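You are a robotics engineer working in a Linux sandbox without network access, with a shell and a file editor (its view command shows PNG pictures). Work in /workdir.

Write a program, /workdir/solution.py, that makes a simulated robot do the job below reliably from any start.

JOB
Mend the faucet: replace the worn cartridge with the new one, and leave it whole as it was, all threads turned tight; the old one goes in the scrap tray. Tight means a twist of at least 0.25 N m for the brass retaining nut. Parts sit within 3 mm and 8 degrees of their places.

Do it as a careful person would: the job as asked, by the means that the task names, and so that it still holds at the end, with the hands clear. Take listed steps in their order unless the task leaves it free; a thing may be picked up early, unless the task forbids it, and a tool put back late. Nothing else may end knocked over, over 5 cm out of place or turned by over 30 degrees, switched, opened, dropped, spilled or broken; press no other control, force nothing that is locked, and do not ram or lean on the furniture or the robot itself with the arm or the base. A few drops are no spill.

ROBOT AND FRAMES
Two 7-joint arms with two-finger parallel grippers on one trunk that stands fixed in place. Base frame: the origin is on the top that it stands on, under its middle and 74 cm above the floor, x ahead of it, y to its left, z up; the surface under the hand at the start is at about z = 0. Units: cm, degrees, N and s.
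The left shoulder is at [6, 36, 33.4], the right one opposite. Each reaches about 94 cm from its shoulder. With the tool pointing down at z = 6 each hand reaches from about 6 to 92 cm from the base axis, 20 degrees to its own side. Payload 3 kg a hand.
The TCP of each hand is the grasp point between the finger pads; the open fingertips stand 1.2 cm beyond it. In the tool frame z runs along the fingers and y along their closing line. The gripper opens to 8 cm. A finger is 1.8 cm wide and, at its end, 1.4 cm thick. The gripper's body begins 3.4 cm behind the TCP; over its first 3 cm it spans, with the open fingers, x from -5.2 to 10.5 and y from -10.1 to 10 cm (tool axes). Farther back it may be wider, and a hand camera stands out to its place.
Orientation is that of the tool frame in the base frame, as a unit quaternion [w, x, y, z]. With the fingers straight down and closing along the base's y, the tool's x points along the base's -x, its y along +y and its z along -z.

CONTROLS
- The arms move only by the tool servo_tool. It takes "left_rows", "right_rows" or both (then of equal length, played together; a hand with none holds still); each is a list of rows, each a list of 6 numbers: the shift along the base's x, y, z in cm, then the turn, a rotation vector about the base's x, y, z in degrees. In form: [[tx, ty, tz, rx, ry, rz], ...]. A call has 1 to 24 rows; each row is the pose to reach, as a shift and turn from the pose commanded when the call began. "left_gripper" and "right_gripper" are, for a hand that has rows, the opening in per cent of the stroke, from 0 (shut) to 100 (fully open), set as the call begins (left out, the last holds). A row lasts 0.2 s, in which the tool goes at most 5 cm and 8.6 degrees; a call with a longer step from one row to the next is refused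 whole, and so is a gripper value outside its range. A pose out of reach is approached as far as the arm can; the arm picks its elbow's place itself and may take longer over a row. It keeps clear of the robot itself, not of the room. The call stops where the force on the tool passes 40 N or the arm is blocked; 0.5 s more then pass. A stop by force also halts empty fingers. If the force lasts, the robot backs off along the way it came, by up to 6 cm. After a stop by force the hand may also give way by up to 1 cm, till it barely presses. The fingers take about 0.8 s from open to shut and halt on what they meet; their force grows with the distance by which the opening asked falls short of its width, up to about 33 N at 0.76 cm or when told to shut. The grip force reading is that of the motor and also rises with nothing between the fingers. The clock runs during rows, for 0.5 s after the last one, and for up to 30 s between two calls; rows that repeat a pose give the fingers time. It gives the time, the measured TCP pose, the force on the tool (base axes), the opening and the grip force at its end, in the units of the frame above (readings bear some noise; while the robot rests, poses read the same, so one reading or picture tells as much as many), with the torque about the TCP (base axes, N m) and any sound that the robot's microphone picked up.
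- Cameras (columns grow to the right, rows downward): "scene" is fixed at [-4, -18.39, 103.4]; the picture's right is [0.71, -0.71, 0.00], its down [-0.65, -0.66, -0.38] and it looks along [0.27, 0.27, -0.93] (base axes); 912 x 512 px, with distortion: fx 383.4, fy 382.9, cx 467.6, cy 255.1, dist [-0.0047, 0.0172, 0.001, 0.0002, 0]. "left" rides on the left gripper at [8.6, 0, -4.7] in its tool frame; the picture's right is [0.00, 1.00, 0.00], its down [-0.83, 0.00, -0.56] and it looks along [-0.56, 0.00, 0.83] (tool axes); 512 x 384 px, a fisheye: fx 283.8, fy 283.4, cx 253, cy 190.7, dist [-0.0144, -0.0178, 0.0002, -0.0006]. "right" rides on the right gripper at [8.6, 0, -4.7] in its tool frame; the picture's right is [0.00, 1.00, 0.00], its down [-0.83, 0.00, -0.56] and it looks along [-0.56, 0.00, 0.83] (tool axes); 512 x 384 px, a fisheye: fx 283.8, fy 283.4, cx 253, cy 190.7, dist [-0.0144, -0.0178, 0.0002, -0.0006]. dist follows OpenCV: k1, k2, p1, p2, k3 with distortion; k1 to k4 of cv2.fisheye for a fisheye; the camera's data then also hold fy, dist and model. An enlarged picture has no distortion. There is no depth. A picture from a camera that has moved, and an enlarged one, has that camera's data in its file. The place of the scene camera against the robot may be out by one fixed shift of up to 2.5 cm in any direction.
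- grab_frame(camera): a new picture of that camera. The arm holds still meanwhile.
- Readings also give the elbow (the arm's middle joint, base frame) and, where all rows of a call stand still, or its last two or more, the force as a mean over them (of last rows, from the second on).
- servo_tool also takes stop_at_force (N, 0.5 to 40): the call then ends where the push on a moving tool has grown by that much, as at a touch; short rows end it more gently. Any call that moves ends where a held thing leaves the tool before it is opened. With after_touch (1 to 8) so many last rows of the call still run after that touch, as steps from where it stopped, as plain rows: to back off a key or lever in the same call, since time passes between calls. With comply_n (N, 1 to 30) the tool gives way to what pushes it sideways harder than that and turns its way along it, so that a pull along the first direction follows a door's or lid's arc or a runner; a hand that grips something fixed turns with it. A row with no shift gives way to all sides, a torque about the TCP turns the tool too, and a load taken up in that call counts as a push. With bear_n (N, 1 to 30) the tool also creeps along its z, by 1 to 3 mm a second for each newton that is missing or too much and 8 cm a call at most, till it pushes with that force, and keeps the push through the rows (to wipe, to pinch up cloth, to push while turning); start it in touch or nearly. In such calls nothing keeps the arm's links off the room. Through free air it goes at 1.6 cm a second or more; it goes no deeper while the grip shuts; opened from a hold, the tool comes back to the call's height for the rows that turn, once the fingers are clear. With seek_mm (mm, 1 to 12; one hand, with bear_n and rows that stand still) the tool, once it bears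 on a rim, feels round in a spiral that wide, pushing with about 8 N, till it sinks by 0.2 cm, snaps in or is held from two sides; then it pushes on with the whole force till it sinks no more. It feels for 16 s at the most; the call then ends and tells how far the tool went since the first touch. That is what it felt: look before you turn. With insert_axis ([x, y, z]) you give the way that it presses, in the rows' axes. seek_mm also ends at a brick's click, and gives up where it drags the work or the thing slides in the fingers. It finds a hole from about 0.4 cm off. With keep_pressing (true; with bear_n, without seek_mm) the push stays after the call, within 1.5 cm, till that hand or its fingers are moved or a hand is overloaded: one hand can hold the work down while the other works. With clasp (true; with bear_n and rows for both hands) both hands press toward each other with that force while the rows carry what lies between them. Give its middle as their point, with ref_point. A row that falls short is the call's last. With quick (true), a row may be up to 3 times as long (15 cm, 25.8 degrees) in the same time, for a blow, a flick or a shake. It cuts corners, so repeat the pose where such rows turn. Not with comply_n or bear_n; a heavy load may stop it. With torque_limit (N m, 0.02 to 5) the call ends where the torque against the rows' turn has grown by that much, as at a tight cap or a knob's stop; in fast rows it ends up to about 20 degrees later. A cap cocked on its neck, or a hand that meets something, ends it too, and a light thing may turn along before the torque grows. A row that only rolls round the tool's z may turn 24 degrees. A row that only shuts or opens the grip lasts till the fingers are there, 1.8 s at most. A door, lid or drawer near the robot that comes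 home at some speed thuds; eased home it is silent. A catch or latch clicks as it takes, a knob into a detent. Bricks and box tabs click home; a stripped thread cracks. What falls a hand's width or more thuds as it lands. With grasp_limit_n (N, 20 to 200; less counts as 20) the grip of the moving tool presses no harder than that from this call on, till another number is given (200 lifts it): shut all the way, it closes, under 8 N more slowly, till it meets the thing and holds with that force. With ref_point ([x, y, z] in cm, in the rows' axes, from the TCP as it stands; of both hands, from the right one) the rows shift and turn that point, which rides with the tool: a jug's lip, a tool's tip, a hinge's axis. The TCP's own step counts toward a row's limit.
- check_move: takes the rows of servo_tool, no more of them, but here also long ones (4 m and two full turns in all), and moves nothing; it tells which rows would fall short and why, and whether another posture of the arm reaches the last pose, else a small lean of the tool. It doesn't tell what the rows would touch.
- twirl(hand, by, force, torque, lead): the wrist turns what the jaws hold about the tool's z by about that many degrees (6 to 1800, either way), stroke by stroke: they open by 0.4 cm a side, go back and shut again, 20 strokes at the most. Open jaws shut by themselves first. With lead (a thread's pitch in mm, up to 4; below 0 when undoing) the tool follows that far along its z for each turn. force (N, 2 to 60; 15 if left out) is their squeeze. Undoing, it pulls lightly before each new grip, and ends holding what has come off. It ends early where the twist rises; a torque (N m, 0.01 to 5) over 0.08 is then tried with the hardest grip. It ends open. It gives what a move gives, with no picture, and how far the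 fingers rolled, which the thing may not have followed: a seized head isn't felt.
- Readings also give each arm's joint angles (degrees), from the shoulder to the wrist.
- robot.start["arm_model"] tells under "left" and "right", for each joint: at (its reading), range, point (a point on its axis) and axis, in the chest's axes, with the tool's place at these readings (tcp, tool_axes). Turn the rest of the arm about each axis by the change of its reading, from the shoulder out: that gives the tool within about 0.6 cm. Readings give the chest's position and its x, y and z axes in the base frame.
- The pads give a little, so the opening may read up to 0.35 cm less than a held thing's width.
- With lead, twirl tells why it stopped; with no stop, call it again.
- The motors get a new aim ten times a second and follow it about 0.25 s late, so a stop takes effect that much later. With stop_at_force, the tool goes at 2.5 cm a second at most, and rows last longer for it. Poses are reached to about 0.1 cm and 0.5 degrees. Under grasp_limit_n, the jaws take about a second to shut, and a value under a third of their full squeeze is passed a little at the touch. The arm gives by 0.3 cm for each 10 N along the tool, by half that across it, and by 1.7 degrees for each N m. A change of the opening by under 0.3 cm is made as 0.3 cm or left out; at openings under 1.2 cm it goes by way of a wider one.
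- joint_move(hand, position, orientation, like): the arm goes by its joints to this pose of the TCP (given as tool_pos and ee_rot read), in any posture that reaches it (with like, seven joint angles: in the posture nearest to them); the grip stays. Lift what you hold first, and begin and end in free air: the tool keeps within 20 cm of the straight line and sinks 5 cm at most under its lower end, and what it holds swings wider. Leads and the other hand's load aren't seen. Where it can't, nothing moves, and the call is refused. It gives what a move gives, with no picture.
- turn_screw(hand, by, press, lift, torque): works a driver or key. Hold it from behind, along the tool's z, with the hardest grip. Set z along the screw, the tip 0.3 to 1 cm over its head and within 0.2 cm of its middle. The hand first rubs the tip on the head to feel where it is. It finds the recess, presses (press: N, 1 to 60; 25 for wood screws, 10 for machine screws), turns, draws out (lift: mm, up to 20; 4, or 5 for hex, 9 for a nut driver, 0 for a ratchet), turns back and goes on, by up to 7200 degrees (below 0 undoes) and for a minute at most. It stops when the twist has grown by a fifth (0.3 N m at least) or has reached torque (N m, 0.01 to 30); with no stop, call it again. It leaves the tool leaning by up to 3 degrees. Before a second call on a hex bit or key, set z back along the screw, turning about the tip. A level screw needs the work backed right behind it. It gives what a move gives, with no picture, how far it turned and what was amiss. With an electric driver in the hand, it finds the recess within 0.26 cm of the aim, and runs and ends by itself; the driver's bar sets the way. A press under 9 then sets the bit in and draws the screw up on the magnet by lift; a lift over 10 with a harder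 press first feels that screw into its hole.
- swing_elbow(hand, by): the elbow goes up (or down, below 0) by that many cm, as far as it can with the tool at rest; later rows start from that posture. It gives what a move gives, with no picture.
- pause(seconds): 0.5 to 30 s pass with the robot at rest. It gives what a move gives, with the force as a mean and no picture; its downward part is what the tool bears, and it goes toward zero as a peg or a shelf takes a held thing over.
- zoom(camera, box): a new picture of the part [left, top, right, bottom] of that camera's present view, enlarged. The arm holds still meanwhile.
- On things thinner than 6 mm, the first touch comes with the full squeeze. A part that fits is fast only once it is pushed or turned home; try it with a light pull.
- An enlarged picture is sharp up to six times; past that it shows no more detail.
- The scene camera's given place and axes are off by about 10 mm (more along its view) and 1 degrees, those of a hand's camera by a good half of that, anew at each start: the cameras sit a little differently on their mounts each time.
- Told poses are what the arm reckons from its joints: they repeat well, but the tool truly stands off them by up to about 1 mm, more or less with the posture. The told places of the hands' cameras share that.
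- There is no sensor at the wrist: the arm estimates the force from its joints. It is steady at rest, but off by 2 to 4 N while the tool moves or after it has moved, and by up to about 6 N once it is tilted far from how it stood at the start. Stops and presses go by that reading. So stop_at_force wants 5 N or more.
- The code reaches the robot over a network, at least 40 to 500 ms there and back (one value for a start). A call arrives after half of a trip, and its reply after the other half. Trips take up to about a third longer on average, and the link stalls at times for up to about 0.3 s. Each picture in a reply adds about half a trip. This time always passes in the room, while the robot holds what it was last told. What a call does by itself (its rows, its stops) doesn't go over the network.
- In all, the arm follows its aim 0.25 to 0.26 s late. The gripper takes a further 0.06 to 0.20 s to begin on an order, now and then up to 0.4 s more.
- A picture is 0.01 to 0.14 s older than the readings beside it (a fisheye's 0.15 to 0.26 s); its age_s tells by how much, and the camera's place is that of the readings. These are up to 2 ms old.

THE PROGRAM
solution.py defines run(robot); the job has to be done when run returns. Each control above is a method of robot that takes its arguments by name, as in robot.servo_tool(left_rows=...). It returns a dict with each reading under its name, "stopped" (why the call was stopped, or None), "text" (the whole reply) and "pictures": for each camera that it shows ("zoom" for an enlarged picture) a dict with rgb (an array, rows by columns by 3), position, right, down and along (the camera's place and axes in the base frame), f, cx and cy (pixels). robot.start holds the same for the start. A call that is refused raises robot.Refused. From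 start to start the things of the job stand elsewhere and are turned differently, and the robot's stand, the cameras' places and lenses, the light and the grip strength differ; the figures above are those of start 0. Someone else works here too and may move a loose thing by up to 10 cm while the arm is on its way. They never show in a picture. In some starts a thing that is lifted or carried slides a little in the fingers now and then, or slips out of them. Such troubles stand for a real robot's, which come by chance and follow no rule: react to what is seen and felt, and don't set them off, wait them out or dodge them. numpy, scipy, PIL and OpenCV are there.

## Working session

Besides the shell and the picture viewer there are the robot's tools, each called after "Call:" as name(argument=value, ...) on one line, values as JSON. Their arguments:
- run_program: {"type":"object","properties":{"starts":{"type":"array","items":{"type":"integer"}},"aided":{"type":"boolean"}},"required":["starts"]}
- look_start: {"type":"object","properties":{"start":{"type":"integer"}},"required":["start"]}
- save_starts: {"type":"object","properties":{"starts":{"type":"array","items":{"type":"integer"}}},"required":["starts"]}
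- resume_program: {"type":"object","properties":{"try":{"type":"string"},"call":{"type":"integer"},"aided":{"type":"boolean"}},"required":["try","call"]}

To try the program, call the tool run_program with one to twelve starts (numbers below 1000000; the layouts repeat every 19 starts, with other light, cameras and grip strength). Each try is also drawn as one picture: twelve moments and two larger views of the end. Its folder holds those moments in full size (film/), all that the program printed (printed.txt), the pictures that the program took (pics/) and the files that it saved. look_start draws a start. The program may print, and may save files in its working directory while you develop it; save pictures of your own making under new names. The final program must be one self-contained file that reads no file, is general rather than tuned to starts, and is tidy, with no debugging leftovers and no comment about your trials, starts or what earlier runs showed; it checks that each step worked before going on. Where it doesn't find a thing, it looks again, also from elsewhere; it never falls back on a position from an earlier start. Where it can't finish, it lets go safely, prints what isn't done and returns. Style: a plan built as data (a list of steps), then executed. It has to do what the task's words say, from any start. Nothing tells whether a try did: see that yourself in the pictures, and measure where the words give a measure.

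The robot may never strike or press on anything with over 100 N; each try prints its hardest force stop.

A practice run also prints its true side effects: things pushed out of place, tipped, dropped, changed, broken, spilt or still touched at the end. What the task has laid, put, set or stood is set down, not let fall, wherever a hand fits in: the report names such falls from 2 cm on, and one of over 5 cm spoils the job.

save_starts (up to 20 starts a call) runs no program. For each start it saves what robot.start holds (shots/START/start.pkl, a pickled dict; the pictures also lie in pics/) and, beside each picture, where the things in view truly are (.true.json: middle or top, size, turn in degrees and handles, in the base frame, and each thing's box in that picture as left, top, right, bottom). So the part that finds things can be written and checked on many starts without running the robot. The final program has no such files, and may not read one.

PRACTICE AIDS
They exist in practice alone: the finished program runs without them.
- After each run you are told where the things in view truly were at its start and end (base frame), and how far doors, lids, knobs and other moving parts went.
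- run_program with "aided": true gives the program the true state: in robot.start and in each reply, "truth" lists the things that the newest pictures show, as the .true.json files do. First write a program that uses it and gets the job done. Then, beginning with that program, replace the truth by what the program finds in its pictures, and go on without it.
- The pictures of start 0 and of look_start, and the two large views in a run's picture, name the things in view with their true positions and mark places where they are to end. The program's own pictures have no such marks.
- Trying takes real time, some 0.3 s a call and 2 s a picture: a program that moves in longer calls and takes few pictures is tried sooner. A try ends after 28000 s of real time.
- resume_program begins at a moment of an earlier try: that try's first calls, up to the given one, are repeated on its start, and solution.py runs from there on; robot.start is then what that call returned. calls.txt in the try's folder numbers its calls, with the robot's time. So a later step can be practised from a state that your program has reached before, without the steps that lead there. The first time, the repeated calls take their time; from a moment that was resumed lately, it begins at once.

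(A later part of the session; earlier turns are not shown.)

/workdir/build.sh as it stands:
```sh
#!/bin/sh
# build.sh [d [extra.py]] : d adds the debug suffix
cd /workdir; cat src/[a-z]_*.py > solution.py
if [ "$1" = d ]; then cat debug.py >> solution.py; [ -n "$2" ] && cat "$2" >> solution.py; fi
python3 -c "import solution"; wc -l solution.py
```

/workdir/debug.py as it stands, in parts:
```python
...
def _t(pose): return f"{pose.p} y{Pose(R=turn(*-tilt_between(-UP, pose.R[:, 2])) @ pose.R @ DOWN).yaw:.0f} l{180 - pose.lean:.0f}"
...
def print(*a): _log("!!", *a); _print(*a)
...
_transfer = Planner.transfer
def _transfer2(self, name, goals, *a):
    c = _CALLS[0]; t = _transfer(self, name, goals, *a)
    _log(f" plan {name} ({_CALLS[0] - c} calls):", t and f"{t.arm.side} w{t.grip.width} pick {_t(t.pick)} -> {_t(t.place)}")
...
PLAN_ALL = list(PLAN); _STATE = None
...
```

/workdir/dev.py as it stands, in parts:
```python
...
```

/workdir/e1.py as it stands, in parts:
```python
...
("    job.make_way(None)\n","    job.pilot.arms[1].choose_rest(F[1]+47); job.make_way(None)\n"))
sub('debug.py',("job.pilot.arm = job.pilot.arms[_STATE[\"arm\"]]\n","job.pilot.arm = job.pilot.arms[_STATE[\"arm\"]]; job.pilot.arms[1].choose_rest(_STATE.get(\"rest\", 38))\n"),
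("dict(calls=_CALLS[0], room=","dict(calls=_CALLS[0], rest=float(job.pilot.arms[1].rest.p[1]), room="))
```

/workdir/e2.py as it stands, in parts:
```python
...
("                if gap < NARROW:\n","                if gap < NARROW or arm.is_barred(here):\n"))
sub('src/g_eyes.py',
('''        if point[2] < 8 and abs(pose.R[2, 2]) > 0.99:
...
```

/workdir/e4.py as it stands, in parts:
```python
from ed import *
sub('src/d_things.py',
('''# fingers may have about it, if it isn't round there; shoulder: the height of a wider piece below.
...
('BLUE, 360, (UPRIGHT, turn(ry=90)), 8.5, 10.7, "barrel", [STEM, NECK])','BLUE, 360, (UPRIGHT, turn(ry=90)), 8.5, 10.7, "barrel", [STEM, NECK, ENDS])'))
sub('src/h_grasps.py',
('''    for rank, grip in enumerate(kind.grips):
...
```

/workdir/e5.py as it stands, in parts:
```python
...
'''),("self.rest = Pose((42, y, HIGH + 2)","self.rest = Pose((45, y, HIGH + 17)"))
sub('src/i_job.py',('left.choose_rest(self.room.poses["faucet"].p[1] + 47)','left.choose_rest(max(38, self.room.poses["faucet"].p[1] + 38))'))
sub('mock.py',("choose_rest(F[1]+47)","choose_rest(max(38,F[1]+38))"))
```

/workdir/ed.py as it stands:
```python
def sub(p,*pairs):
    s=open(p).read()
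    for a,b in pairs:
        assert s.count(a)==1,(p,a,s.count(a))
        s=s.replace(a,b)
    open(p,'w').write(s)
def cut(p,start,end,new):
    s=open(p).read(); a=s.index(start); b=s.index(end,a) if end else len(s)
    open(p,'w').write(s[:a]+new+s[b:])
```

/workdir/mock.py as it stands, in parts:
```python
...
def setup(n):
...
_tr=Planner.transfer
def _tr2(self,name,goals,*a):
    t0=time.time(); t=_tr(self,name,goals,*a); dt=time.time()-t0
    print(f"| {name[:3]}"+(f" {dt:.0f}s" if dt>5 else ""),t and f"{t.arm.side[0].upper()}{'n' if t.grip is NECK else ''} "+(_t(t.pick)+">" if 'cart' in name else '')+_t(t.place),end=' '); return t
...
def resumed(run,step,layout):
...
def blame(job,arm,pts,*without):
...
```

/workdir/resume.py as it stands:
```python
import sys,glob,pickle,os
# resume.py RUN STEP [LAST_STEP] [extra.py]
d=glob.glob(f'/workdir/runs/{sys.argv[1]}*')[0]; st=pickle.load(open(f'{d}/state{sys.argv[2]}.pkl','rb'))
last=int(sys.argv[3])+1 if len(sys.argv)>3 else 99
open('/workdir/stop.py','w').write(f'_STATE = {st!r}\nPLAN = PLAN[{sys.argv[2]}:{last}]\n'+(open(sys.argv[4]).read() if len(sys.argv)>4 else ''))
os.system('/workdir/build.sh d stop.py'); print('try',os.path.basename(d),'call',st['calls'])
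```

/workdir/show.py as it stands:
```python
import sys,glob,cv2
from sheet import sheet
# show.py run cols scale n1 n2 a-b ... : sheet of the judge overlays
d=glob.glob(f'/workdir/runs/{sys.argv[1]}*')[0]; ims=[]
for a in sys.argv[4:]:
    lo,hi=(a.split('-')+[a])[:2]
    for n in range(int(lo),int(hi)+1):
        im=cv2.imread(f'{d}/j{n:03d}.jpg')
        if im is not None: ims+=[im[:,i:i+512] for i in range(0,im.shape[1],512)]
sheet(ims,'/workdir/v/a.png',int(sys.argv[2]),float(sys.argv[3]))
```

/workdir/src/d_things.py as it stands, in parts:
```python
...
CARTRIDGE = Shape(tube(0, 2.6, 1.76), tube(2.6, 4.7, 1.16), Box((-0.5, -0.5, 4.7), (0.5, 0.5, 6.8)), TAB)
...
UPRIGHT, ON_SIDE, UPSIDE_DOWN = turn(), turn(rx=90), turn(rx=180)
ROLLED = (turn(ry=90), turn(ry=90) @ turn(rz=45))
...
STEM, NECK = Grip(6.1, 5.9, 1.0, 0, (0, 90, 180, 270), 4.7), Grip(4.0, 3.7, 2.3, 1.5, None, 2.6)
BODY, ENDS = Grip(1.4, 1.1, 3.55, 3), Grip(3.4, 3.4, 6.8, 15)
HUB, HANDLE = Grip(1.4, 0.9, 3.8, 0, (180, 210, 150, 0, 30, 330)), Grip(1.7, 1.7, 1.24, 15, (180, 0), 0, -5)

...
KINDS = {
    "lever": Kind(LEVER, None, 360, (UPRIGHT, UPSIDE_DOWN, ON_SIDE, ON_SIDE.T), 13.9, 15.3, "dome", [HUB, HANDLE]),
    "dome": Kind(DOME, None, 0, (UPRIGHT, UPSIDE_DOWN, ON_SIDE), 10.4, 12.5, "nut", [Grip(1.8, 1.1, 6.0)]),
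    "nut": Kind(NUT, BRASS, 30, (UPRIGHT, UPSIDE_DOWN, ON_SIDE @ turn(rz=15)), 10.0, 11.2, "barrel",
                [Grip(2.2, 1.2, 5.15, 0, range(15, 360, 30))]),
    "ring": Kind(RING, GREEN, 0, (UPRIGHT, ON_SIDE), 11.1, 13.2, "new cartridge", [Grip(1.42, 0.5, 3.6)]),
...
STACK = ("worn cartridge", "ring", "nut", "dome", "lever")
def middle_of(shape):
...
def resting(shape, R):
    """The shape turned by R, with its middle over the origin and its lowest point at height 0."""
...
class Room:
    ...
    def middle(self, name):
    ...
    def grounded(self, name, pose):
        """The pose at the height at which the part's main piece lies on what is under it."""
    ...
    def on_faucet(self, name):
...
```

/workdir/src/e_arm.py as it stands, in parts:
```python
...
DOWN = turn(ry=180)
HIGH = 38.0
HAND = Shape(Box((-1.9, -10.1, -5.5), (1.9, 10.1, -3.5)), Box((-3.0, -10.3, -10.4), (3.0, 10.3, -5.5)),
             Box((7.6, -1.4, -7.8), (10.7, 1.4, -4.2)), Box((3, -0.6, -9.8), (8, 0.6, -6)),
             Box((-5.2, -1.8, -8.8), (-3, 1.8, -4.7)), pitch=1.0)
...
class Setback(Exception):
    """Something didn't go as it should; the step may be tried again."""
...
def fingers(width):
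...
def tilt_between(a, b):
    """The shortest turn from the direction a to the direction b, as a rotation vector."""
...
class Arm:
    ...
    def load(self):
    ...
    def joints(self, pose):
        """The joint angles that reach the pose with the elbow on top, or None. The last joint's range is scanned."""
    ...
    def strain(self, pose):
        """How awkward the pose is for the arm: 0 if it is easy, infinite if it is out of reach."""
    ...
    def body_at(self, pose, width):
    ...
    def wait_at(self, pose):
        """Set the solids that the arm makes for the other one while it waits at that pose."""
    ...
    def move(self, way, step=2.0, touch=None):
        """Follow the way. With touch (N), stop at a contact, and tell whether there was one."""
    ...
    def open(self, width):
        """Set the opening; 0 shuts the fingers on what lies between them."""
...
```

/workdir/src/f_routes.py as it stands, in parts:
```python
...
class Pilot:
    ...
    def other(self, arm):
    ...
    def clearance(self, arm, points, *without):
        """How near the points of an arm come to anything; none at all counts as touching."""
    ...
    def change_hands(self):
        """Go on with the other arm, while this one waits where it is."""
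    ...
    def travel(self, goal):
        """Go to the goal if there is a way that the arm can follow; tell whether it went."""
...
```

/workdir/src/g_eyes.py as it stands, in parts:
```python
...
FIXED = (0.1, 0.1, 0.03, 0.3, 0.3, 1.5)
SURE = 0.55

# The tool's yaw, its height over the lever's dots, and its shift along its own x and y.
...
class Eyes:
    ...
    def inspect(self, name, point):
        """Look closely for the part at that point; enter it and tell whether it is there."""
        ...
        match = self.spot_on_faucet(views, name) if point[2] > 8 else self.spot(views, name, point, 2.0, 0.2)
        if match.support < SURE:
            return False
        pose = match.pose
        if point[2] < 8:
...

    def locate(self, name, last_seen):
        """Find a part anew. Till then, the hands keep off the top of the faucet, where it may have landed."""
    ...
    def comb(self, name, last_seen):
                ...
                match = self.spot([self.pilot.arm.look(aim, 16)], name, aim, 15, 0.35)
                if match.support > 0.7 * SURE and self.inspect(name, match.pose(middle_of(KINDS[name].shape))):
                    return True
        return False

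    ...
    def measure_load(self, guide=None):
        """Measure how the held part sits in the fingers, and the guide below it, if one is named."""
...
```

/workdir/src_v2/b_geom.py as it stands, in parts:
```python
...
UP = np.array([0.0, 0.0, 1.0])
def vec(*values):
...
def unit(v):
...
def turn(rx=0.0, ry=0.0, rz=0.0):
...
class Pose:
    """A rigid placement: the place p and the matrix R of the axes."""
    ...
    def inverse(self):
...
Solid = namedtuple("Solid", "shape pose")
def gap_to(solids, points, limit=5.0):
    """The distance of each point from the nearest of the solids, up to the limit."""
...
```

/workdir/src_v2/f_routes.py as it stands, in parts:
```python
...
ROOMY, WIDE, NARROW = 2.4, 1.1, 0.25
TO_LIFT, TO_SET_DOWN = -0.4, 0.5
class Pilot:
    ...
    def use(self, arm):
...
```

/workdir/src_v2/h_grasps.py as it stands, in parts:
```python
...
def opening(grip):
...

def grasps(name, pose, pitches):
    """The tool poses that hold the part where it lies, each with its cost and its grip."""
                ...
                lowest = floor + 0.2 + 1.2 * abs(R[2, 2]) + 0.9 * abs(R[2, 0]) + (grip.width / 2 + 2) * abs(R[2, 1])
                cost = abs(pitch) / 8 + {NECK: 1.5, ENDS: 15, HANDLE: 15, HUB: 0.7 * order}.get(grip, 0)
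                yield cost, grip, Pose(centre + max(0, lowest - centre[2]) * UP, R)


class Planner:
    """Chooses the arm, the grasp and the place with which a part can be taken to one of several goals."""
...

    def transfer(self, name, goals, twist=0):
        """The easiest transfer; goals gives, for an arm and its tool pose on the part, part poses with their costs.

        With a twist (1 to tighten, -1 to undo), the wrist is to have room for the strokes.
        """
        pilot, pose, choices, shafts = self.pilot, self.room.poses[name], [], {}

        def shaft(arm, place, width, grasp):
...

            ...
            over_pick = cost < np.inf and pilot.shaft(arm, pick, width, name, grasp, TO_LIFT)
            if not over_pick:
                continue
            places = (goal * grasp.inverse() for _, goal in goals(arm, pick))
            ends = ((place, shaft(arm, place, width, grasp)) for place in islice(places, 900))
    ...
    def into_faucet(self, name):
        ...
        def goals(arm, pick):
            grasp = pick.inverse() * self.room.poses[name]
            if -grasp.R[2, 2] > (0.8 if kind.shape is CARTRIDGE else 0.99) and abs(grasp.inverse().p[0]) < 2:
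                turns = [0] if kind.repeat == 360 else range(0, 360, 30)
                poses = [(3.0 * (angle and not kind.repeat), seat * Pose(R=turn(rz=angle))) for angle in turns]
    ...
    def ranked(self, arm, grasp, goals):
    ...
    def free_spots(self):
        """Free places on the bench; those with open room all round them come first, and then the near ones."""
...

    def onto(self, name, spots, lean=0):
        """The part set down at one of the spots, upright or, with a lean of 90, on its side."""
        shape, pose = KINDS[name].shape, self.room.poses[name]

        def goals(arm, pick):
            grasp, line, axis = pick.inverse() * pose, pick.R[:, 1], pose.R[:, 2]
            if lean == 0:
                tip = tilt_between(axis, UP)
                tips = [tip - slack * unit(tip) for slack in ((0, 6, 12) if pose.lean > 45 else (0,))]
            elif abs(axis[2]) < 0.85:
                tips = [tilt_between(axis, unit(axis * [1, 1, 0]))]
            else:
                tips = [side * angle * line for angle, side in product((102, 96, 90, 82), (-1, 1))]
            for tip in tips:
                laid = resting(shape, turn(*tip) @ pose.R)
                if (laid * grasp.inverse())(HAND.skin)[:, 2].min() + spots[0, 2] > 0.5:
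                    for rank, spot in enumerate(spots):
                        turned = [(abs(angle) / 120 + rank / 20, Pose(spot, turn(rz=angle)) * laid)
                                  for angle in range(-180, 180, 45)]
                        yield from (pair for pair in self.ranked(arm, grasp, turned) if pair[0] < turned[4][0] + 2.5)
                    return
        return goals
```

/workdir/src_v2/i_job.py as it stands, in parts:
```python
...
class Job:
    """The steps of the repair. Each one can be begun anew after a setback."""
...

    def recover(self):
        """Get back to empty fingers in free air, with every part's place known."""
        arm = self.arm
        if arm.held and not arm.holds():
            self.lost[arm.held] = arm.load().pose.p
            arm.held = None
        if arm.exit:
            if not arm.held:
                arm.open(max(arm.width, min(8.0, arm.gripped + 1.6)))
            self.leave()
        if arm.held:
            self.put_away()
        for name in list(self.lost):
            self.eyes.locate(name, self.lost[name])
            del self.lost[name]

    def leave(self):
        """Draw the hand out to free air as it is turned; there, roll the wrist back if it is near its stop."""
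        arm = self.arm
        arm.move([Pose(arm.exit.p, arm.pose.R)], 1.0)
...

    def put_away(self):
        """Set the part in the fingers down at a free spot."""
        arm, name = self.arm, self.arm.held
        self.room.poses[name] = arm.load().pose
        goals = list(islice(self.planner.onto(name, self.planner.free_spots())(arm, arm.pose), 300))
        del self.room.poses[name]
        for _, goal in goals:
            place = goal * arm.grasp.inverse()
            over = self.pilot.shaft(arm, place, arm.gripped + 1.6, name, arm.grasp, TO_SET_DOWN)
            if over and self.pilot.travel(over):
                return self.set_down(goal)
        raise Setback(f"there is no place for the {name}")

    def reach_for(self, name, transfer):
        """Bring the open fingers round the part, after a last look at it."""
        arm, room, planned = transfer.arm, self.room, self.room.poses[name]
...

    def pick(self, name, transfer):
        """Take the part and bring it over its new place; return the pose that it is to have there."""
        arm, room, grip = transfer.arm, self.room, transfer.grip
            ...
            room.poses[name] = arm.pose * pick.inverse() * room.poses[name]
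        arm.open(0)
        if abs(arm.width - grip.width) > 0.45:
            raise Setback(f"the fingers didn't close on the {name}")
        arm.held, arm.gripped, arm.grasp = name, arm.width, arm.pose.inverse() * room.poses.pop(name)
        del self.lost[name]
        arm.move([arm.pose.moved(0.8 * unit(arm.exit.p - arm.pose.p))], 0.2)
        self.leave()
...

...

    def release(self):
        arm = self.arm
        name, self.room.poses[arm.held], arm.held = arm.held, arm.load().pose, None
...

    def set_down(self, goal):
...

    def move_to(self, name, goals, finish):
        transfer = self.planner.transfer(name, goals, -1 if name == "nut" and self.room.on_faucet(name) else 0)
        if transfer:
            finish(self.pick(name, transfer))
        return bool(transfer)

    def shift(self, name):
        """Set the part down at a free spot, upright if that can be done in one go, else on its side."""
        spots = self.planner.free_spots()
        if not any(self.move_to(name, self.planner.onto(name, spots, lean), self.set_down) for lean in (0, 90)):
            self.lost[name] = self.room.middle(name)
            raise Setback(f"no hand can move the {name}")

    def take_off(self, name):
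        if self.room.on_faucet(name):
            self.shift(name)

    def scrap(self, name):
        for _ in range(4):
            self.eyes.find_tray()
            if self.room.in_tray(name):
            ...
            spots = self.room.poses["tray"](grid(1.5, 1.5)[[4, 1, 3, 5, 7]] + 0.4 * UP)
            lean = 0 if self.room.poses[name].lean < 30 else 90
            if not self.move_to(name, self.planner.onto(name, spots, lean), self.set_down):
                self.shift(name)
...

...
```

```bash
cd /workdir; python3 - <<'E'
from ed import *
sub('src/g_eyes.py',
("SURE = 0.55\n","SURE, SURE_WITHOUT_COLOUR = 0.55, 0.66\n"),
('''        if match.support < SURE:
            return False
        pose = match.pose''','''        if match.support < (SURE if kind.colour else SURE_WITHOUT_COLOUR):
            return False
        pose = match.pose'''),
('''                if match.support > 0.7 * SURE and self.inspect(name, match.pose(middle_of(KINDS[name].shape))):
''','''                likely = match.support > (0.7 * SURE if KINDS[name].colour else SURE)
                if likely and self.inspect(name, match.pose(middle_of(KINDS[name].shape))):
'''))
sub('src/h_grasps.py',
('''                cost = abs(pitch) / 8 + {NECK: 1.5, ENDS: 15, HANDLE: 15, HUB: 0.7 * order}.get(grip, 0)
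                yield cost, grip, Pose(centre + max(0, lowest - centre[2]) * UP, R)
''','''                cost = abs(pitch) / 8 + grip.cost + {HUB: 0.7 * order, STEM: 5 * lying}.get(grip, 0)
                yield cost, grip, Pose(centre + max(0, lowest - centre[2]) * UP, R)


def second_holds(name, grasp, width):
    """The grips, with tool poses in the part's frame, by which a second hand can take a held part from its top."""
    kind = KINDS[name]
    first = [Solid(shape, grasp.inverse()) for shape in (fingers(round(width, 1)), HAND)]
    for grip in [NECK] if kind.shape is CARTRIDGE else kind.grips[:1]:
        hand = np.r_[fingers(round(opening(grip), 1)).skin, fingers(grip.width).skin, HAND.skin]
        for angle in grip.flats or range(0, 360, 15):
            hold = Pose(grip.z * UP, turn(rz=angle) @ DOWN)
            if gap_to(first, hold(hand)).min() > 0.5:
                yield grip, hold
'''),
('''    def transfer(self, name, goals, twist=0):
''','''    def transfer(self, name, goals, twist=0, to_pass=False):
'''),
('''        With a twist (1 to tighten, -1 to undo), the wrist is to have room for the strokes.
''','''        With a twist (1 to tighten, -1 to undo), the wrist is to have room for the strokes; with to_pass, the
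        fingers are to leave room for those of the other hand.
'''),
('''            if not over_pick:
                continue
''','''            if not over_pick or to_pass and not any(second_holds(name, grasp, grip.width)):
                continue
'''),
('''            if -grasp.R[2, 2] > (0.8 if kind.shape is CARTRIDGE else 0.99) and abs(grasp.inverse().p[0]) < 2:
''','''            square = -grasp.R[2, 2] > (0.8 if kind.shape is CARTRIDGE else 0.99) and abs(grasp.inverse().p[0]) < 2
            if square and self.room.poses[name].lean < 40:
'''))
cut('src/h_grasps.py',"    def onto(self",None,'''    def onto(self, name, spots, lean=0):
        """The part set down at one of the spots with that lean: upright, on its side (90) or upside down (180)."""
        shape, pose = KINDS[name].shape, self.room.poses[name]
        axis = pose.R[:, 2]
        tip = tilt_between(axis, unit(axis * [1, 1, 0]) if lean == 90 else UP * np.cos(np.radians(lean)))
        slacks = (0, 6, 12) if np.linalg.norm(tip) > 45 else (0,)
        laid = [resting(shape, turn(*(tip - slack * unit(tip))) @ pose.R) for slack in slacks]

        def goals(arm, pick):
            grasp = pick.inverse() * pose
            fitting = [rest for rest in laid if (rest * grasp.inverse())(HAND.skin)[:, 2].min() + spots[0, 2] > 0.5]
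            for rest, (rank, spot) in product(fitting[:1], enumerate(spots)):
                turned = [(abs(angle) / 120 + rank / 20, Pose(spot, turn(rz=angle)) * rest)
                          for angle in range(-180, 180, 45)]
                yield from (pair for pair in self.ranked(arm, grasp, turned) if pair[0] < rank / 20 + 2.5)
        return goals

    def meetings(self):
        """Poses for the hand that holds a part, each with a grip and a hold by which the other hand can take it."""
        pilot, giver, choices = self.pilot, self.pilot.arm, []
        taker = pilot.other(giver)
        holds = list(second_holds(giver.held, giver.grasp, giver.gripped))
        for (grip, hold), x, y, yaw, roll in product(holds, (30, 40), (-10, 0, 10), (-40, 0, 40), range(0, 360, 45)):
            pick = Pose((x, y, HIGH), turn(rz=yaw) @ turn(rx=90 * taker.sign) @ turn(rz=roll) @ DOWN)
            place = pick * hold.inverse() * giver.grasp.inverse()
            cost = taker.strain(pick) + abs(yaw) / 40 + abs(y) / 20
            if cost < np.inf:
                choices.append((cost + giver.strain(place), place, grip, hold, pick))
        for cost, place, grip, hold, pick in sorted(choices, key=lambda choice: choice[0]):
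            hands = [taker.body_at(pose, opening(grip)) for pose in (pick, backed_off(pick))]
            if cost < np.inf and pilot.clearance(giver, giver.body_at(backed_off(place), 8)) > WIDE:
                giver.wait_at(place)
                gaps = [pilot.clearance(taker, hand) for hand in hands]
                giver.wait_at(giver.rest)
                if gaps[0] > NARROW and gaps[1] > WIDE:
                    yield place, grip, hold
''')
sub('src/h_grasps.py',('''def grasps(name''','''def backed_off(tool):
    return tool * Pose(-9 * UP)


def grasps(name'''))
cut('src/i_job.py',"    def recover(self):","    def leave(self):",'''    def recover(self):
        """Get back to empty fingers in free air, with every part's place known."""
        arm = self.arm
        if arm.held and not arm.holds():
            self.lost[arm.held] = arm.load().pose.p
            arm.held = None
        if arm.exit:
            if not arm.held:
                arm.open(max(arm.width, min(8.0, arm.gripped + 1.6)))
            self.leave()
        for arm in self.pilot.arms:
            if arm.held:
                self.pilot.use(arm)
                self.put_away()
        for name in list(self.lost):
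            self.eyes.locate(name, self.lost[name])
            del self.lost[name]

''')
cut('src/i_job.py',"    def put_away(self):","    def reach_for(",'''    def put_away(self):
        """Set the part in the fingers down at a free spot, upright if that can be done."""
        arm, name, spots = self.arm, self.arm.held, self.planner.free_spots()
        plumb = Pose(arm.pose.p, DOWN)
        self.room.poses[name] = plumb * arm.grasp
        choices = [self.planner.onto(name, spots, lean)(arm, plumb) for lean in (0, 180, 90)]
        del self.room.poses[name]
        for _, goal in (pair for goals in choices for pair in islice(goals, 300)):
            place = goal * arm.grasp.inverse()
            over = self.pilot.shaft(arm, place, arm.gripped + 1.6, name, arm.grasp, TO_SET_DOWN)
            if over and self.pilot.travel(over):
                return self.set_down(goal)
        raise Setback(f"there is no place for the {name}")

''')
sub('src/i_job.py',
('''        arm.open(0)
        if abs(arm.width - grip.width) > 0.45:
            raise Setback(f"the fingers didn't close on the {name}")
        arm.held, arm.gripped, arm.grasp = name, arm.width, arm.pose.inverse() * room.poses.pop(name)
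        del self.lost[name]
''','''        self.close_on(name, grip)
        del self.lost[name]
'''),
('''    def pick(self, name, transfer):
''','''    def close_on(self, name, grip):
        arm = self.arm
        arm.open(0)
        if abs(arm.width - grip.width) > 0.45:
            raise Setback(f"the fingers didn't close on the {name}")
        arm.held, arm.gripped, arm.grasp = name, arm.width, arm.pose.inverse() * self.room.poses.pop(name)

    def pick(self, name, transfer):
'''),
('''    def release(self):
''','''    def hand_over(self, _):
        """Pass the held part to the other hand, which takes it from its top and then stands it on the bench."""
        pilot, giver, name = self.pilot, self.arm, self.arm.held
        self.eyes.measure_load()
        meeting = next((meeting for meeting in islice(self.planner.meetings(), 8) if pilot.travel(meeting[0])), None)
        if meeting is None:
            raise Setback(f"the hands find no place to pass the {name}")
        self.eyes.measure_load()
        self.room.poses[name] = giver.load().pose
        pilot.change_hands()
        taker, grip, pick = self.arm, meeting[1], self.room.poses[name] * meeting[2]
        taker.gripped = grip.width
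        taker.open(opening(grip))
        if not pilot.travel(backed_off(pick)):
            raise Setback(f"the {taker.side} hand doesn't get to the {name}")
        taker.exit = taker.pose
        if taker.move([pick], 0.5, touch=10):
            raise Setback(f"the hand met something on its way to the {name}")
        self.close_on(name, grip)
        taker.exit, giver.exit, giver.held = None, backed_off(giver.pose), None
        pilot.change_hands()
        self.recover()

    def release(self):
'''))
cut('src/i_job.py',"    def move_to(self","    def take_off(",'''    def move_to(self, name, goals, finish):
        """Carry the part to one of the goals and finish there; tell whether any hand could."""
        twist = -1 if name == "nut" and self.room.on_faucet(name) else 0
        transfer = self.planner.transfer(name, goals, twist, to_pass=finish == self.hand_over)
        if transfer:
            finish(self.pick(name, transfer))
        return bool(transfer)

    def shift(self, name):
        """Stand the part at a free spot, if need be by way of the other hand; failing that, lay it there as it lies."""
        spots, lean = self.planner.free_spots(), 90 * round(self.room.poses[name].lean / 90)
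        ways = [(0, self.set_down)] + [(lean, self.hand_over), (lean, self.set_down)] * bool(lean)
        moved = any(self.move_to(name, self.planner.onto(name, spots, end), finish) for end, finish in ways)
        if lean or not moved:
            self.lost[name] = self.room.middle(name)
        if not moved:
            raise Setback(f"no hand can move the {name}")
        self.recover()

''')
sub('src/i_job.py',('''            lean = 0 if self.room.poses[name].lean < 30 else 90
''','''            lean = 0 if self.room.poses[name].lean < 45 else 90
'''))
sub('debug.py',("def _transfer2(self, name, goals, *a):\n    c = _CALLS[0]; t = _transfer(self, name, goals, *a)","def _transfer2(self, name, goals, *a, **k):\n    c = _CALLS[0]; t = _transfer(self, name, goals, *a, **k)"))
sub('mock.py',("def _tr2(self,name,goals,*a):\n    t0=time.time(); t=_tr(self,name,goals,*a)","def _tr2(self,name,goals,*a,**k):\n    t0=time.time(); t=_tr(self,name,goals,*a,**k)"))
E
cat > t_h.py <<'E'
from mock import *
from mock import _t
# t_h.py layout name way x y yaw ...
_m=Planner.meetings
def _m2(self):
    t0=time.time()
    for m in _m(self):
        g=self.pilot.arm; k=self.pilot.other(g); pick=m[0]*g.grasp*m[2]
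        print('\n   meet',g.side,m[0].p.round(),m[0].R[:,2].round(1),g.joints(m[0]).round(),k.joints(pick).round(),'%.0fs'%(time.time()-t0)); yield m
Planner.meetings=_m2
def case(lay,name,way,x,y,yaw):
    rob,job=setup(lay); R=job.room
    for k in STACK[::-1]:
        R.poses.pop(k)
        if k==name: break
    R.poses[name]=R.grounded(name,resting(KINDS[name].shape,turn(rz=yaw)@way).moved(vec(x,y,0)))
    last={}
    def loc(n,p): R.poses[n]=R.poses.get(n)
    job.eyes.locate=loc
    print('CASE',lay,name,x,y,yaw,end=' '); t0=time.time()
    try: job.shift(name); print(' ->',R.poses[name].p.round(),round(R.poses[name].lean),'%.0fs'%(time.time()-t0),flush=True)
    except Setback as e: print(' FAIL',e,'%.0fs'%(time.time()-t0),flush=True)
    return job
if __name__=='__main__':
  C=[(0,'dome',UPSIDE_DOWN,35,-25,0),(0,'nut',UPSIDE_DOWN,38,25,10),(12,'lever',UPSIDE_DOWN,11.5,-10.8,-135),(0,'new cartridge',ROLLED[0],35,-20,40),
   (7,'lever',UPSIDE_DOWN,4.9,-15.1,90),(17,'lever',UPRIGHT,1.3,-9.6,0),(14,'lever',ON_SIDE,-8.2,-11.3,20),(0,'lever',ON_SIDE,35,-20,20),(0,'nut',KINDS['nut'].ways[2],35,-20,20)]
  for k in map(int,sys.argv[1:]): case(*C[k])
E
timeout 500 python3 t_h.py 0 2 4 6 8 > m0.txt 2>&1 & timeout 500 python3 t_h.py 1 3 5 7 > m1.txt 2>&1; wait; cat m0.txt m1.txt
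```

```text
CASE 0 dome 35 -25 0 | dom L (48,-17)y-180  -> [ 48. -17.   3.] 180 4s
CASE 12 lever 11.5 -10.8 -135 | lev None | lev None | lev None  FAIL no hand can move the lever 6s
CASE 7 lever 4.9 -15.1 90 | lev 5s R (30,-35)y-0/30  -> [ 30. -35.   2.] 180 10s
CASE 14 lever -8.2 -11.3 20 | lev None | lev None | lev None  FAIL no hand can move the lever 0s
CASE 0 nut 35 -20 20 | nut L (47,-18)y-115/48  -> [ 47. -18.   0.] 12 5s
CASE 0 nut 38 25 10 | nut R (47,-17)y25  -> [ 47. -17.   2.] 180 2s
CASE 0 new cartridge 35 -20 40 | new Rn (35,-20)y40/40>(52,-17)y130/38  -> [ 53. -18.   0.] 12 3s
CASE 17 lever 1.3 -9.6 0 | lev None  FAIL no hand can move the lever 2s
CASE 0 lever 35 -20 20 | lev None | lev None | lev None  FAIL no hand can move the lever 0s
```

```bash
cd /workdir; python3 - <<'E'
from ed import *
sub('src/h_grasps.py',
('''        tip = tilt_between(axis, unit(axis * [1, 1, 0]) if lean == 90 else UP * np.cos(np.radians(lean)))
        slacks = (0, 6, 12) if np.linalg.norm(tip) > 45 else (0,)
''','''        tip = tilt_between(axis, unit(axis * [1, 1, 0]) if lean == 90 else UP * np.cos(np.radians(lean)))
        slacks = [(0,), (0, 6, 12), ()][round(abs(pose.lean - lean) / 90)]
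'''))
sub('src/d_things.py',("(180, 210, 150, 0, 30, 330))","(180, 200, 160, 218, 142, 0, 20, 340, 38, 322))"))
sub('src/h_grasps.py',("{HUB: 0.7 * order,","{HUB: 0.5 * order,"))
E
timeout 560 python3 t_h.py 0 2 4 > m0.txt 2>&1 & timeout 560 python3 t_h.py 1 5 > m1.txt 2>&1; wait; cat m0.txt m1.txt
```

```text
CASE 0 dome 35 -25 0 | dom None | dom L (48,-18)y180 
   meet left [40.  1. 38.] [ 0. -1.  0.] [ 27. -17.  -0. 152. 110.  71. -94.] [ 28. -16.   0. 151. 111.  70.  41.] 1s
 -> [ 48. -18.   0.] 0 5s
CASE 12 lever 11.5 -10.8 -135 | lev None | lev None | lev None  FAIL no hand can move the lever 5s
CASE 7 lever 4.9 -15.1 90 | lev None | lev None | lev 7s R (30,-35)y0/30  -> [ 30. -35.   2.] 180 14s
CASE 0 nut 38 25 10 | nut None | nut R (48,-18)y25 
   meet right [40. -1. 38.] [-0.  1.  0.] [ 27. -17.   0. 152. 110.  72. -19.] [ 28. -16.  -0. 151. 111.  70.  41.] 0s
 -> [ 48. -18.   0.] 0 4s
CASE 17 lever 1.3 -9.6 0 | lev None  FAIL no hand can move the lever 3s
```

```bash
cd /workdir; cat > t_l.py <<'E'
from t_why import *
from t_h import case
rob,job=resumed('037_start50',15,12); R=job.room; print(R.middle('lever')); why(job,'lever',8)
for nm in ('lever',):
    pose=R.poses[nm]
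    for cost,grip,pick in grasps(nm,pose,(0,15,30,-15,-30)):
        if pick.R[:,1]@pose.R[:,1]>0: print(grip.width,_t(pick),len(list(second_holds(nm,pick.inverse()*pose,grip.width))),end=' | ')
try: job.shift('lever')
except Exception as e: print(e)
E
python3 t_l.py 2>&1 | cut -c1-1600
```

```text
{'faucet': ([22.5, -10.0, 0.0], 0), 'tray': ([24.2, 11.0, -0.0], 0), 'leaflet': ([55.6, 9.5, -0.0], -6), 'barrel': ([22.5, -10.0, 0.0], 0), 'lever': ([9.3, -13.2, 2.2], -135), 'worn cartridge': ([22.8, 10.1, 0.3], 0), 'new cartridge': ([22.4, -10.1, 8.3], -2), 'ring': ([22.3, -10.0, 11.1], 0), 'nut': ([22.4, -10.1, 10.0], -1), 'dome': ([22.4, -10.1, 10.2], 0)}
[  9.252 -13.21    1.095]
   ('left', 3.8, '(9,-13)y7/15', '0.3 foot [7.0, -3.0, 7.0]', True)
   ('left', 3.8, '(9,-13)y25/30', '-0.0 nut [20.0, -11.0, 12.0]', False)
   ('left', 3.8, '(9,-13)y7/30', '0.0 dome [19.0, -11.0, 12.0]', False)
   ('left', 3.8, '(9,-13)y25/15', '-0.1 foot [7.0, -3.0, 7.0]', False)
   ('right', 3.8, '(9,-13)y-97/30', '-0.2 dome [20.0, -10.0, 13.0]', False)
   ('right', 3.8, '(9,-13)y25/30', '-0.2 nut [20.0, -10.0, 12.0]', False)
   ('right', 3.8, '(9,-13)y83/30', '-0.2 dome [20.0, -10.0, 13.0]', False)
   ('left', 3.8, '(9,-13)y-115/15', '-0.2 dome [20.0, -12.0, 13.0]', False)
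Traceback (most recent call last):
  File "/workdir/t_l.py", line 7, in <module>
    if pick.R[:,1]@pose.R[:,1]>0: print(grip.width,_t(pick),len(list(second_holds(nm,pick.inverse()*pose,grip.width))),end=' | ')
                                                   ^^
NameError: name '_t' is not defined
```

```bash
cd /workdir; cat > t_l.py <<'E'
from t_why import *
from mock import _t
rob,job=resumed('037_start50',15,12); R=job.room; print(R.middle('lever'))
nm='lever'; pose=R.poses[nm]
for cost,grip,pick in grasps(nm,pose,(0,)):
    print(grip.width,_t(pick),len(list(second_holds(nm,pick.inverse()*pose,grip.width))),[ (blame(job,a,a.body_at(pick,opening(grip)),nm)) for a in job.pilot.arms])
E
python3 t_l.py 2>&1 | cut -c1-200 | tail -14
```

```text
{'faucet': ([22.5, -10.0, 0.0], 0), 'tray': ([24.2, 11.0, -0.0], 0), 'leaflet': ([55.6, 9.5, -0.0], -6), 'barrel': ([22.5, -10.0, 0.0], 0), 'lever': ([9.3, -13.2, 2.2], -135), 'worn cartridge': ([22.8
[  9.252 -13.21    1.095]
3.8 (9,-13)y-135 0 ['1.0 foot [4.0, -4.0, 9.0]', '-1.8 pole [-3.0, 0.0, 26.0]']
3.8 (9,-13)y-155 0 ['0.2 foot [7.0, -3.0, 9.0]', '-1.8 pole [-3.0, 0.0, 26.0]']
3.8 (9,-13)y-115 0 ['1.8 foot [1.0, -6.0, 7.0]', '-1.8 pole [-3.0, 0.0, 26.0]']
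3.8 (9,-13)y-173 2 ['0.3 faucet [20.0, -11.0, 8.0]', '-1.8 pole [-3.0, 0.0, 26.0]']
3.8 (9,-13)y-97 2 ['-0.1 dome [20.0, -11.0, 11.0]', '-1.8 pole [-3.0, 0.0, 26.0]']
3.8 (9,-13)y45 0 ['0.0 pole [-1.0, -1.0, 22.0]', 'unreach']
3.8 (9,-13)y25 0 ['0.2 foot [7.0, -3.0, 9.0]', 'unreach']
3.8 (9,-13)y65 0 ['0.0 pole [-1.0, -1.0, 22.0]', 'unreach']
3.8 (9,-13)y7 2 ['0.3 foot [8.0, -3.0, 9.0]', '-1.8 pole [-3.0, 0.0, 26.0]']
3.8 (9,-13)y83 2 ['-0.1 dome [20.0, -11.0, 11.0]', '-1.8 pole [-3.0, 0.0, 26.0]']
1.24 (13,-10)y-135 10 ['-1.0 foot [6.0, -1.0, 8.0]', '-1.6 pole [-1.0, 0.0, 18.0]']
1.24 (13,-10)y45 10 ['-1.0 foot [6.0, -1.0, 8.0]', 'unreach']
```

```bash
cd /workdir; cat >> t_l.py <<'E'
a=job.pilot.arms[0]
for cost,grip,pick in list(grasps(nm,pose,(0,)))[:3]:
  for r in (0,2,4,6,9,14,20): 
    P=pick.moved(r*UP); print(_t(P),r,blame(job,a,a.body_at(P,5.4),nm),a.joints(P))
E
python3 t_l.py 2>&1 | cut -c1-200 | tail -21
```

```text
(9,-13)y-135 0 1.0 foot [4.0, -4.0, 9.0] [  62.972   19.276    0.     160.756 -122.036    0.018  -40.   ]
(9,-13)y-135 2 0.8 baseR [10.0, -27.0, 21.0] [  59.853   12.347    0.     167.687 -101.154    0.007  -64.   ]
(9,-13)y-135 4 unreach None
(9,-13)y-135 6 unreach None
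(9,-13)y-135 9 unreach None
(9,-13)y-135 14 unreach None
(9,-13)y-135 20 unreach None
(9,-13)y-155 0 0.2 foot [7.0, -3.0, 9.0] [  62.972   19.276    0.     160.756 -122.036    0.017  -20.   ]
(9,-13)y-155 2 -0.1 dome [20.0, -10.0, 10.0] [  59.853   12.347    0.     167.687 -101.154    0.007  -44.   ]
(9,-13)y-155 4 unreach None
(9,-13)y-155 6 unreach None
(9,-13)y-155 9 unreach None
(9,-13)y-155 14 unreach None
(9,-13)y-155 20 unreach None
(9,-13)y-115 0 1.8 foot [1.0, -6.0, 7.0] [  62.972   19.276    0.     160.756 -122.036    0.018  -60.   ]
(9,-13)y-115 2 0.8 baseR [10.0, -27.0, 21.0] [  59.853   12.347    0.     167.687 -101.154    0.007  -84.   ]
(9,-13)y-115 4 unreach None
(9,-13)y-115 6 unreach None
(9,-13)y-115 9 unreach None
(9,-13)y-115 14 unreach None
(9,-13)y-115 20 unreach None
```

```bash
cd /workdir; cat > x_hand.py <<'E'

def _flip(job, name):
    global second_holds
    keep = second_holds
    def under(name, grasp, width):
        for grip, hold in keep(name, grasp, width): pass
        kind = KINDS[name]; grip = kind.grips[0]
        first = [Solid(shape, grasp.inverse()) for shape in (fingers(round(width, 1)), HAND)]
        hand = np.r_[fingers(round(opening(grip), 1)).skin, fingers(grip.width).skin, HAND.skin]
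        for angle in range(0, 360, 15):
            hold = Pose(grip.middle * UP, turn(rz=angle))
            if gap_to(first, hold(hand)).min() > 0.5: yield grip, hold
    second_holds = under
    try: job.move_to(name, job.planner.onto(name, job.planner.free_spots(), 0), job.hand_over)
    finally: second_holds = keep
def _topple(job, name):
    def fin(goal):
        arm = job.arm; arm.move([Pose(arm.pose.p - 1.5 * UP, arm.pose.R @ turn(ry=-35))]); arm.exit = arm.pose.moved(6 * UP); job.release(); job.recover()
    job.move_to(name, job.planner.onto(name, job.planner.free_spots(), 0), fin)
def _pass(job, name):
    job.move_to(name, job.planner.onto(name, job.planner.free_spots(), 90), job.hand_over)
PLAN = [Step("shift lever", Job.shift, "lever"), Step("topple", _topple, "new cartridge"), Step("right it", Job.shift, "new cartridge"),
        Step("topple 2", _topple, "new cartridge"), Step("pass it", _pass, "new cartridge"),
        PLAN_ALL[6], Step("flip dome", _flip, "dome"), Step("shift dome", Job.shift, "dome"), PLAN_ALL[16]]
PLAN_ALL += PLAN; TRIES = 2
E
python3 resume.py 037_start48 6 6 x_hand.py
```

```text
1853 solution.py
try 037_start48 call 145
```

Call:
resume_program(try="037_start48", call=145, aided=true)

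```text
start 48: the program ran to its end; ended at 379 s after 95 calls; force stops 0; side effects: none; picture: runs/038_start48/film.png
truly, at the start (base frame, cm): cartridge middle [24.8, -20.9, 3.4], turned 142.0 degrees; faucet lever middle [19.2, 0.0, 14.8], turned -90.0 degrees; trim dome middle [22.5, 0.0, 11.9], turned -90.0 degrees; scrap tray top [22.5, 20.0, 0.4], turned -90.0 degrees; leaflet middle [46.6, -3.0, 13.3], turned -85.0 degrees
truly, at the end (base frame, cm): cartridge middle [24.8, -20.9, 3.4], turned 142.0 degrees; faucet lever middle [30.7, -34.2, 1.5], turned -67.0 degrees; brass retaining nut middle [22.5, 0.0, 11.2], turned -90.0 degrees; trim dome middle [22.5, 0.0, 11.9], turned -90.0 degrees; worn cartridge middle [22.3, 0.0, 11.9], turned -90.0 degrees; scrap tray top [22.5, 20.0, 0.4], turned -90.0 degrees
shift lever: the fingers didn't close on the lever
shift lever: no hand can move the lever
Not done: shift lever; topple; right it; topple 2; pass it; take off the dome; flip dome; shift dome; take the hands away
```

```bash
cd /workdir; cut -c1-200 runs/038_start48/log.txt | head -60
```

```text
[148 176s] STEP 17 shift lever
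[148 176s]  plan lever (0 calls): None
[150 181s]  plan lever (2 calls): left w3.8 pick [ 28.87 -31.09   1.59] y-59 l15 -> [ 32.5 -40.    1.6] y121 l15
[156 187s]   j001 lever: [ 28.87 -31.06   2.2 ] y-22.6 l179.7 sup 0.88 err [ 0.17 -0.01 -0.01] yaw 178
[159 192s]    servo_tool left p=[28.87, -30.99, 1.53] F=[-1.6, 0.7, -0.3] Tz=0.16 w=3.74   
[164 197s]     REFUSED joint_move [ 32.5 -40.   12.6] it found no way there; nothing moved
[169 209s]   j002 lever: [ 32.72 -40.3    5.93] y161.4 l168.3 sup 0.60 err [ 0.06  0.37 -0.84] yaw -175
[175 223s]   j003 lever: [39.75  1.33 37.63] y10.2 l79.4 sup 0.58 err [ 0.21 -1.5   0.44] yaw -164
[180 234s]    servo_tool right p=[40.08, -0.04, 37.96] F=[0.9, -2.2, 1.3] Tz=0.09 w=4.27   
[180 234s] !! shift lever: the fingers didn't close on the lever
[189 255s]   j004 lever: [ 31.05 -36.7   10.26] y-46.1 l84.8 sup 0.59 err [-1.17 -0.77 -0.2 ] yaw -107
[191 261s]    servo_tool left p=[30.18, -37.21, 7.16] F=[-0.2, -1.0, 0.4] Tz=0.06 w=3.7 stopped in row 11 (left hand): the force on the tool changed by as much as was asked; the commanded pose now l  
[197 271s]   j005 lever: [ 31.96 -37.64  -0.12] y-64.2 l9.2 sup 0.70 err [-0.26 -0.42 -1.02] yaw -87
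[197 273s]   j006 lever: [ 32.28 -37.23   2.16] y-61.7 l165.6 sup 0.67 err [-0.2  -0.3  -0.43] yaw -85
[197 276s]   j007 lever: [ 33.34 -36.8    1.92] y-69.9 l94.6 sup 0.75 err [ 0.51  0.01 -0.26] yaw -93
[197 279s]   j008 lever: [ 31.45 -37.82   1.67] y-56.2 l87.9 sup 0.63 err [-0.14 -0.31 -0.01] yaw -79
[208 299s]   j009 lever: [ 32.26 -37.54   0.25] y-62.4 l8.2 sup 0.50 err [ 0.07 -0.33 -0.56] yaw -85
[208 301s]   j010 lever: [ 31.92 -37.55   2.41] y-66.4 l176.5 sup 0.42 err [-0.14 -0.34 -0.02] yaw -89
[208 302s]   j011 lever: [ 33.07 -36.93   1.68] y-66.3 l87.2 sup 0.55 err [ 0.06 -0.22 -0.16] yaw -89
[208 303s]   j012 lever: [ 31.07 -38.11   1.49] y-61.8 l94.8 sup 0.49 err [-0.19 -0.52 -0.05] yaw -85
[212 313s]   j013 lever: [ 32.69 -36.96  -0.03] y-57.8 l7.7 sup 0.51 err [ 0.22  0.11 -0.86] yaw -81
[212 314s]   j014 lever: [ 31.7  -36.58   2.03] y-65.1 l173.4 sup 0.48 err [-0.28  0.45 -0.93] yaw -88
[212 316s]   j015 lever: [ 33.14 -36.71   2.12] y-66.9 l93.8 sup 0.73 err [0.15 0.05 0.57] yaw -90
[212 318s]   j016 lever: [ 30.51 -30.47   1.94] y113.9 l94.3 sup 0.54 err [ 0.1   0.36 -0.11] yaw 91
[224 338s]   j017 lever: [ 32.29 -37.51   0.19] y-62.1 l7.7 sup 0.49 err [ 0.07 -0.31 -0.62] yaw -85
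[224 339s]   j018 lever: [ 31.79 -37.55   2.3 ] y-67.1 l174.3 sup 0.49 err [-0.28 -0.36 -0.18] yaw -90
[224 341s]   j019 lever: [ 33.08 -36.93   1.66] y-66.2 l87.1 sup 0.57 err [ 0.06 -0.22 -0.2 ] yaw -89
[224 342s]   j020 lever: [ 31.08 -38.     1.48] y-65.3 l93.6 sup 0.48 err [ 0.02 -0.4   0.28] yaw -88
[228 351s]   j021 lever: [ 32.02 -37.62  -0.11] y-64.1 l8.8 sup 0.69 err [-0.2  -0.41 -0.99] yaw -87
[228 353s]   j022 lever: [ 32.28 -37.24   2.08] y-64.5 l162.1 sup 0.75 err [-0.12 -0.26 -0.5 ] yaw -88
[228 355s]   j023 lever: [ 33.37 -36.79   1.92] y-70.1 l94.0 sup 0.70 err [ 0.55  0.03 -0.21] yaw -93
[228 357s]   j024 lever: [ 31.47 -37.8    1.7 ] y-55.9 l89.0 sup 0.61 err [-0.13 -0.3   0.01] yaw -79
[237 373s]   j025 lever: [ 32.38 -37.19  -0.01] y-66.8 l2.3 sup 0.43 err [ 0.43 -0.04 -0.28] yaw -90
[237 375s]   j026 lever: [ 31.78 -37.57   2.14] y-67.6 l173.7 sup 0.50 err [-0.28 -0.34 -0.25] yaw -91
[237 376s]   j027 lever: [ 33.09 -36.9    1.76] y-66.2 l88.8 sup 0.81 err [ 0.08 -0.19 -0.13] yaw -89
[237 377s]   j028 lever: [ 31.08 -37.85   1.52] y-63.0 l93.1 sup 0.50 err [-0.11 -0.26  0.02] yaw -86
[237 377s]   j029 lever: [ 33.11 -36.89   1.87] y-66.1 l88.9 sup 0.76 err [ 0.1  -0.2  -0.08] yaw -89
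[237 377s]  plan lever (0 calls): None
[237 377s]  plan lever (0 calls): None
[237 377s]  plan lever (0 calls): None
[237 377s] !! shift lever: no hand can move the lever
[237 377s] STEP 16 take the hands away
[240 388s] !! Not done: shift lever; topple; right it; topple 2; pass it; take off the dome; flip dome; shift dome; take the hands away
[240 388s] end
```

```bash
cd /workdir; python3 show.py 038_start48 4 0.65 1-4 7 27; sed -n '8,30p' runs/038_start48/trace.txt | cut -c1-170
```

```text
161 t231 servo left [ 28.88 -30.93   5.57] y-61 l15 w3.74 J[70.2, 58.7, 0.6, 65.8, 2.1, 70.6, 8.8] E[16.49, 6.5, 42.82] F[-1.8, -0.8, -0.3] T[-0.02, -0.1, -0.04]
163 t232 joint left [ 28.92 -31.02  12.54] y-61 l15 w3.74 J[69.8, 52.5, 1.0, 66.3, 1.8, 76.3, 9.1] E[16.21, 7.7, 46.11] F[-2.2, -0.1, -1.4] T[-0.01, -0.11, -0.04]
165 t237 servo left [ 32.16 -39.43  12.4 ] y136 l12 w3.71 J[54.2, 57.6, 25.9, 68.3, -31.4, 48.3, -138.2] E[20.99, 9.01, 44.1] F[-0.5, -0.6, -1.7] T[-0.01, -0.05, 0.03]
166 t238 servo left [ 32.4  -40.07  12.64] y121 l15 w3.71 J[53.1, 58.2, 27.5, 68.5, -35.1, 46.1, -151.4] E[21.4, 9.2, 43.91] F[-1.0, 0.8, -1.6] T[-0.22, -0.12, 0.12]
167 t240 joint left [ 32.47 -39.98   5.62] y121 l15 w3.71 J[70.2, 61.5, 1.3, 67.7, -7.2, 36.2, -163.6] E[16.59, 6.11, 41.21] F[-1.2, -0.4, -2.2] T[0.12, -0.27, 0.13]
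171 t243 joint left [ 32.58 -40.07   8.54] y121 l15 w3.71 J[69.8, 58.4, 1.9, 68.8, -7.6, 38.3, -163.6] E[16.5, 6.59, 42.99] F[0.7, -0.7, -1.1] T[-0.08, 0.08, 0.05]
172 t247 joint left [26.5   0.02 28.01] y-90 l0 w3.7 J[60.3, -19.4, 0.1, 147.5, -0.2, 51.9, -29.5] E[4.59, 38.31, 66.0] F[-0.4, 0.0, -1.6] T[-0.04, 0.01, -0.11]
173 t250 joint left [40.13  1.04 38.07] y-54 l76 w3.7 J[23.6, -9.5, -0.4, 138.0, 78.6, 80.8, -68.0] E[8.69, 34.89, 65.89] F[0.4, 0.1, -2.8] T[-0.29, 0.13, 0.23]
176 t252 servo right [ 45.   -37.99  55.04] y45 l0 w5.41 J[-2.0, -28.0, -0.7, 114.5, -0.3, 93.6, -47.8] E[-1.48, -35.8, 65.21] F[2.5, 0.1, -2.1] T[0.16, 0.26, 0.03]
178 t255 joint right [41.85 -8.67 39.56] y-35 l79 w5.41 J[11.0, -17.1, 0.8, 145.5, 81.7, 83.7, 9.3] E[4.6, -36.19, 65.98] F[2.1, -2.7, -0.6] T[0.38, -0.12, 0.23]
179 t260 servo right [40.02 -0.06 37.84] y-35 l79 w5.41 J[17.3, -13.7, 8.6, 144.3, 92.2, 74.0, 7.5] E[6.09, -34.7, 65.99] F[2.4, -3.3, 0.2] T[0.38, 0.0, 0.27]
180 t261 servo right [40.08 -0.04 37.96] y-35 l79 w4.27 J[17.3, -13.7, 8.6, 144.2, 92.2, 74.0, 7.5] E[6.0, -34.7, 65.99] F[0.9, -2.2, 1.3] T[0.41, -0.03, 0.09]
181 t262 servo right [40.06 -0.06 37.83] y-35 l79 w5.38 J[17.3, -13.6, 8.6, 144.3, 92.2, 74.0, 7.4] E[6.1, -34.7, 65.99] F[1.9, -2.4, -0.9] T[0.43, 0.02, 0.4]
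182 t265 servo right [41.85 -8.64 39.59] y-35 l79 w5.38 J[11.2, -17.2, 0.7, 145.5, 81.7, 83.6, 9.1] E[4.59, -36.2, 66.0] F[-0.4, -1.0, -1.3] T[0.41, -0.04, 0.12]
184 t268 joint right [ 44.99 -37.97  55.  ] y45 l0 w5.38 J[-1.7, -28.1, -0.9, 114.6, -0.5, 93.5, -47.3] E[-1.59, -35.92, 65.19] F[0.9, 1.1, -2.1] T[-0.17, 0.08, -0.13]
186 t273 joint left [ 30.41 -37.02  29.99] y-135 l48 w3.7 J[62.5, 37.5, 0.4, 77.0, 52.8, 63.3, -96.1] E[17.8, 13.11, 53.49] F[0.6, -0.2, -1.5] T[-0.16, 0.01, 0.03]
187 t274 joint left [ 30.4  -37.05  10.94] y-135 l48 w3.7 J[61.7, 53.4, 3.2, 76.3, 58.3, 53.2, -109.7] E[19.89, 9.12, 45.59] F[-1.1, -0.1, -3.1] T[-0.13, -0.02, 0.11]
190 t278 servo left [ 30.21 -37.15   7.93] y-132 l42 w3.7 J[64.6, 55.2, 1.5, 76.5, 56.4, 47.7, -105.8] E[19.0, 8.21, 44.6] F[-1.4, 1.2, -1.2] T[-0.29, -0.08, 0.24]
191 t281 servo left [ 30.18 -37.21   7.16] y-131 l42 w3.7 J[64.6, 56.4, 1.6, 75.5, 56.0, 47.8, -105.3] E[19.11, 8.0, 43.99] F[-0.2, -1.0, 0.4] T[0.04, 0.04, 0.06]
192 t282 servo left [ 30.19 -37.2    7.15] y-132 l43 w5.3 J[64.3, 56.3, 2.0, 75.9, 56.6, 47.3, -106.3] E[19.09, 8.11, 44.09] F[-0.1, -1.0, -0.1] T[-0.05, 0.03, 0.03]
193 t283 servo left [ 30.49 -37.01  10.89] y-132 l43 w5.3 J[63.9, 51.9, 1.8, 78.1, 55.1, 48.9, -104.3] E[18.91, 9.01, 46.4] F[0.7, 0.6, -1.0] T[-0.16, 0.15, 0.06]
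195 t286 joint left [ 34.25 -35.    26.31] y-150 l0 w5.3 J[69.4, 45.6, -1.9, 60.4, 1.4, 73.9, -82.2] E[16.19, 9.48, 49.6] F[-0.5, -0.3, 0.3] T[-0.04, -0.04, 0.17]
199 t300 joint left [ 28.51 -34.96  23.71] y150 l0 w5.3 J[70.4, 41.2, 3.0, 71.7, -2.4, 67.0, -136.4] E[14.71, 10.42, 51.7] F[-0.4, 1.1, -0.6] T[-0.24, 0.1, 0.12]
```

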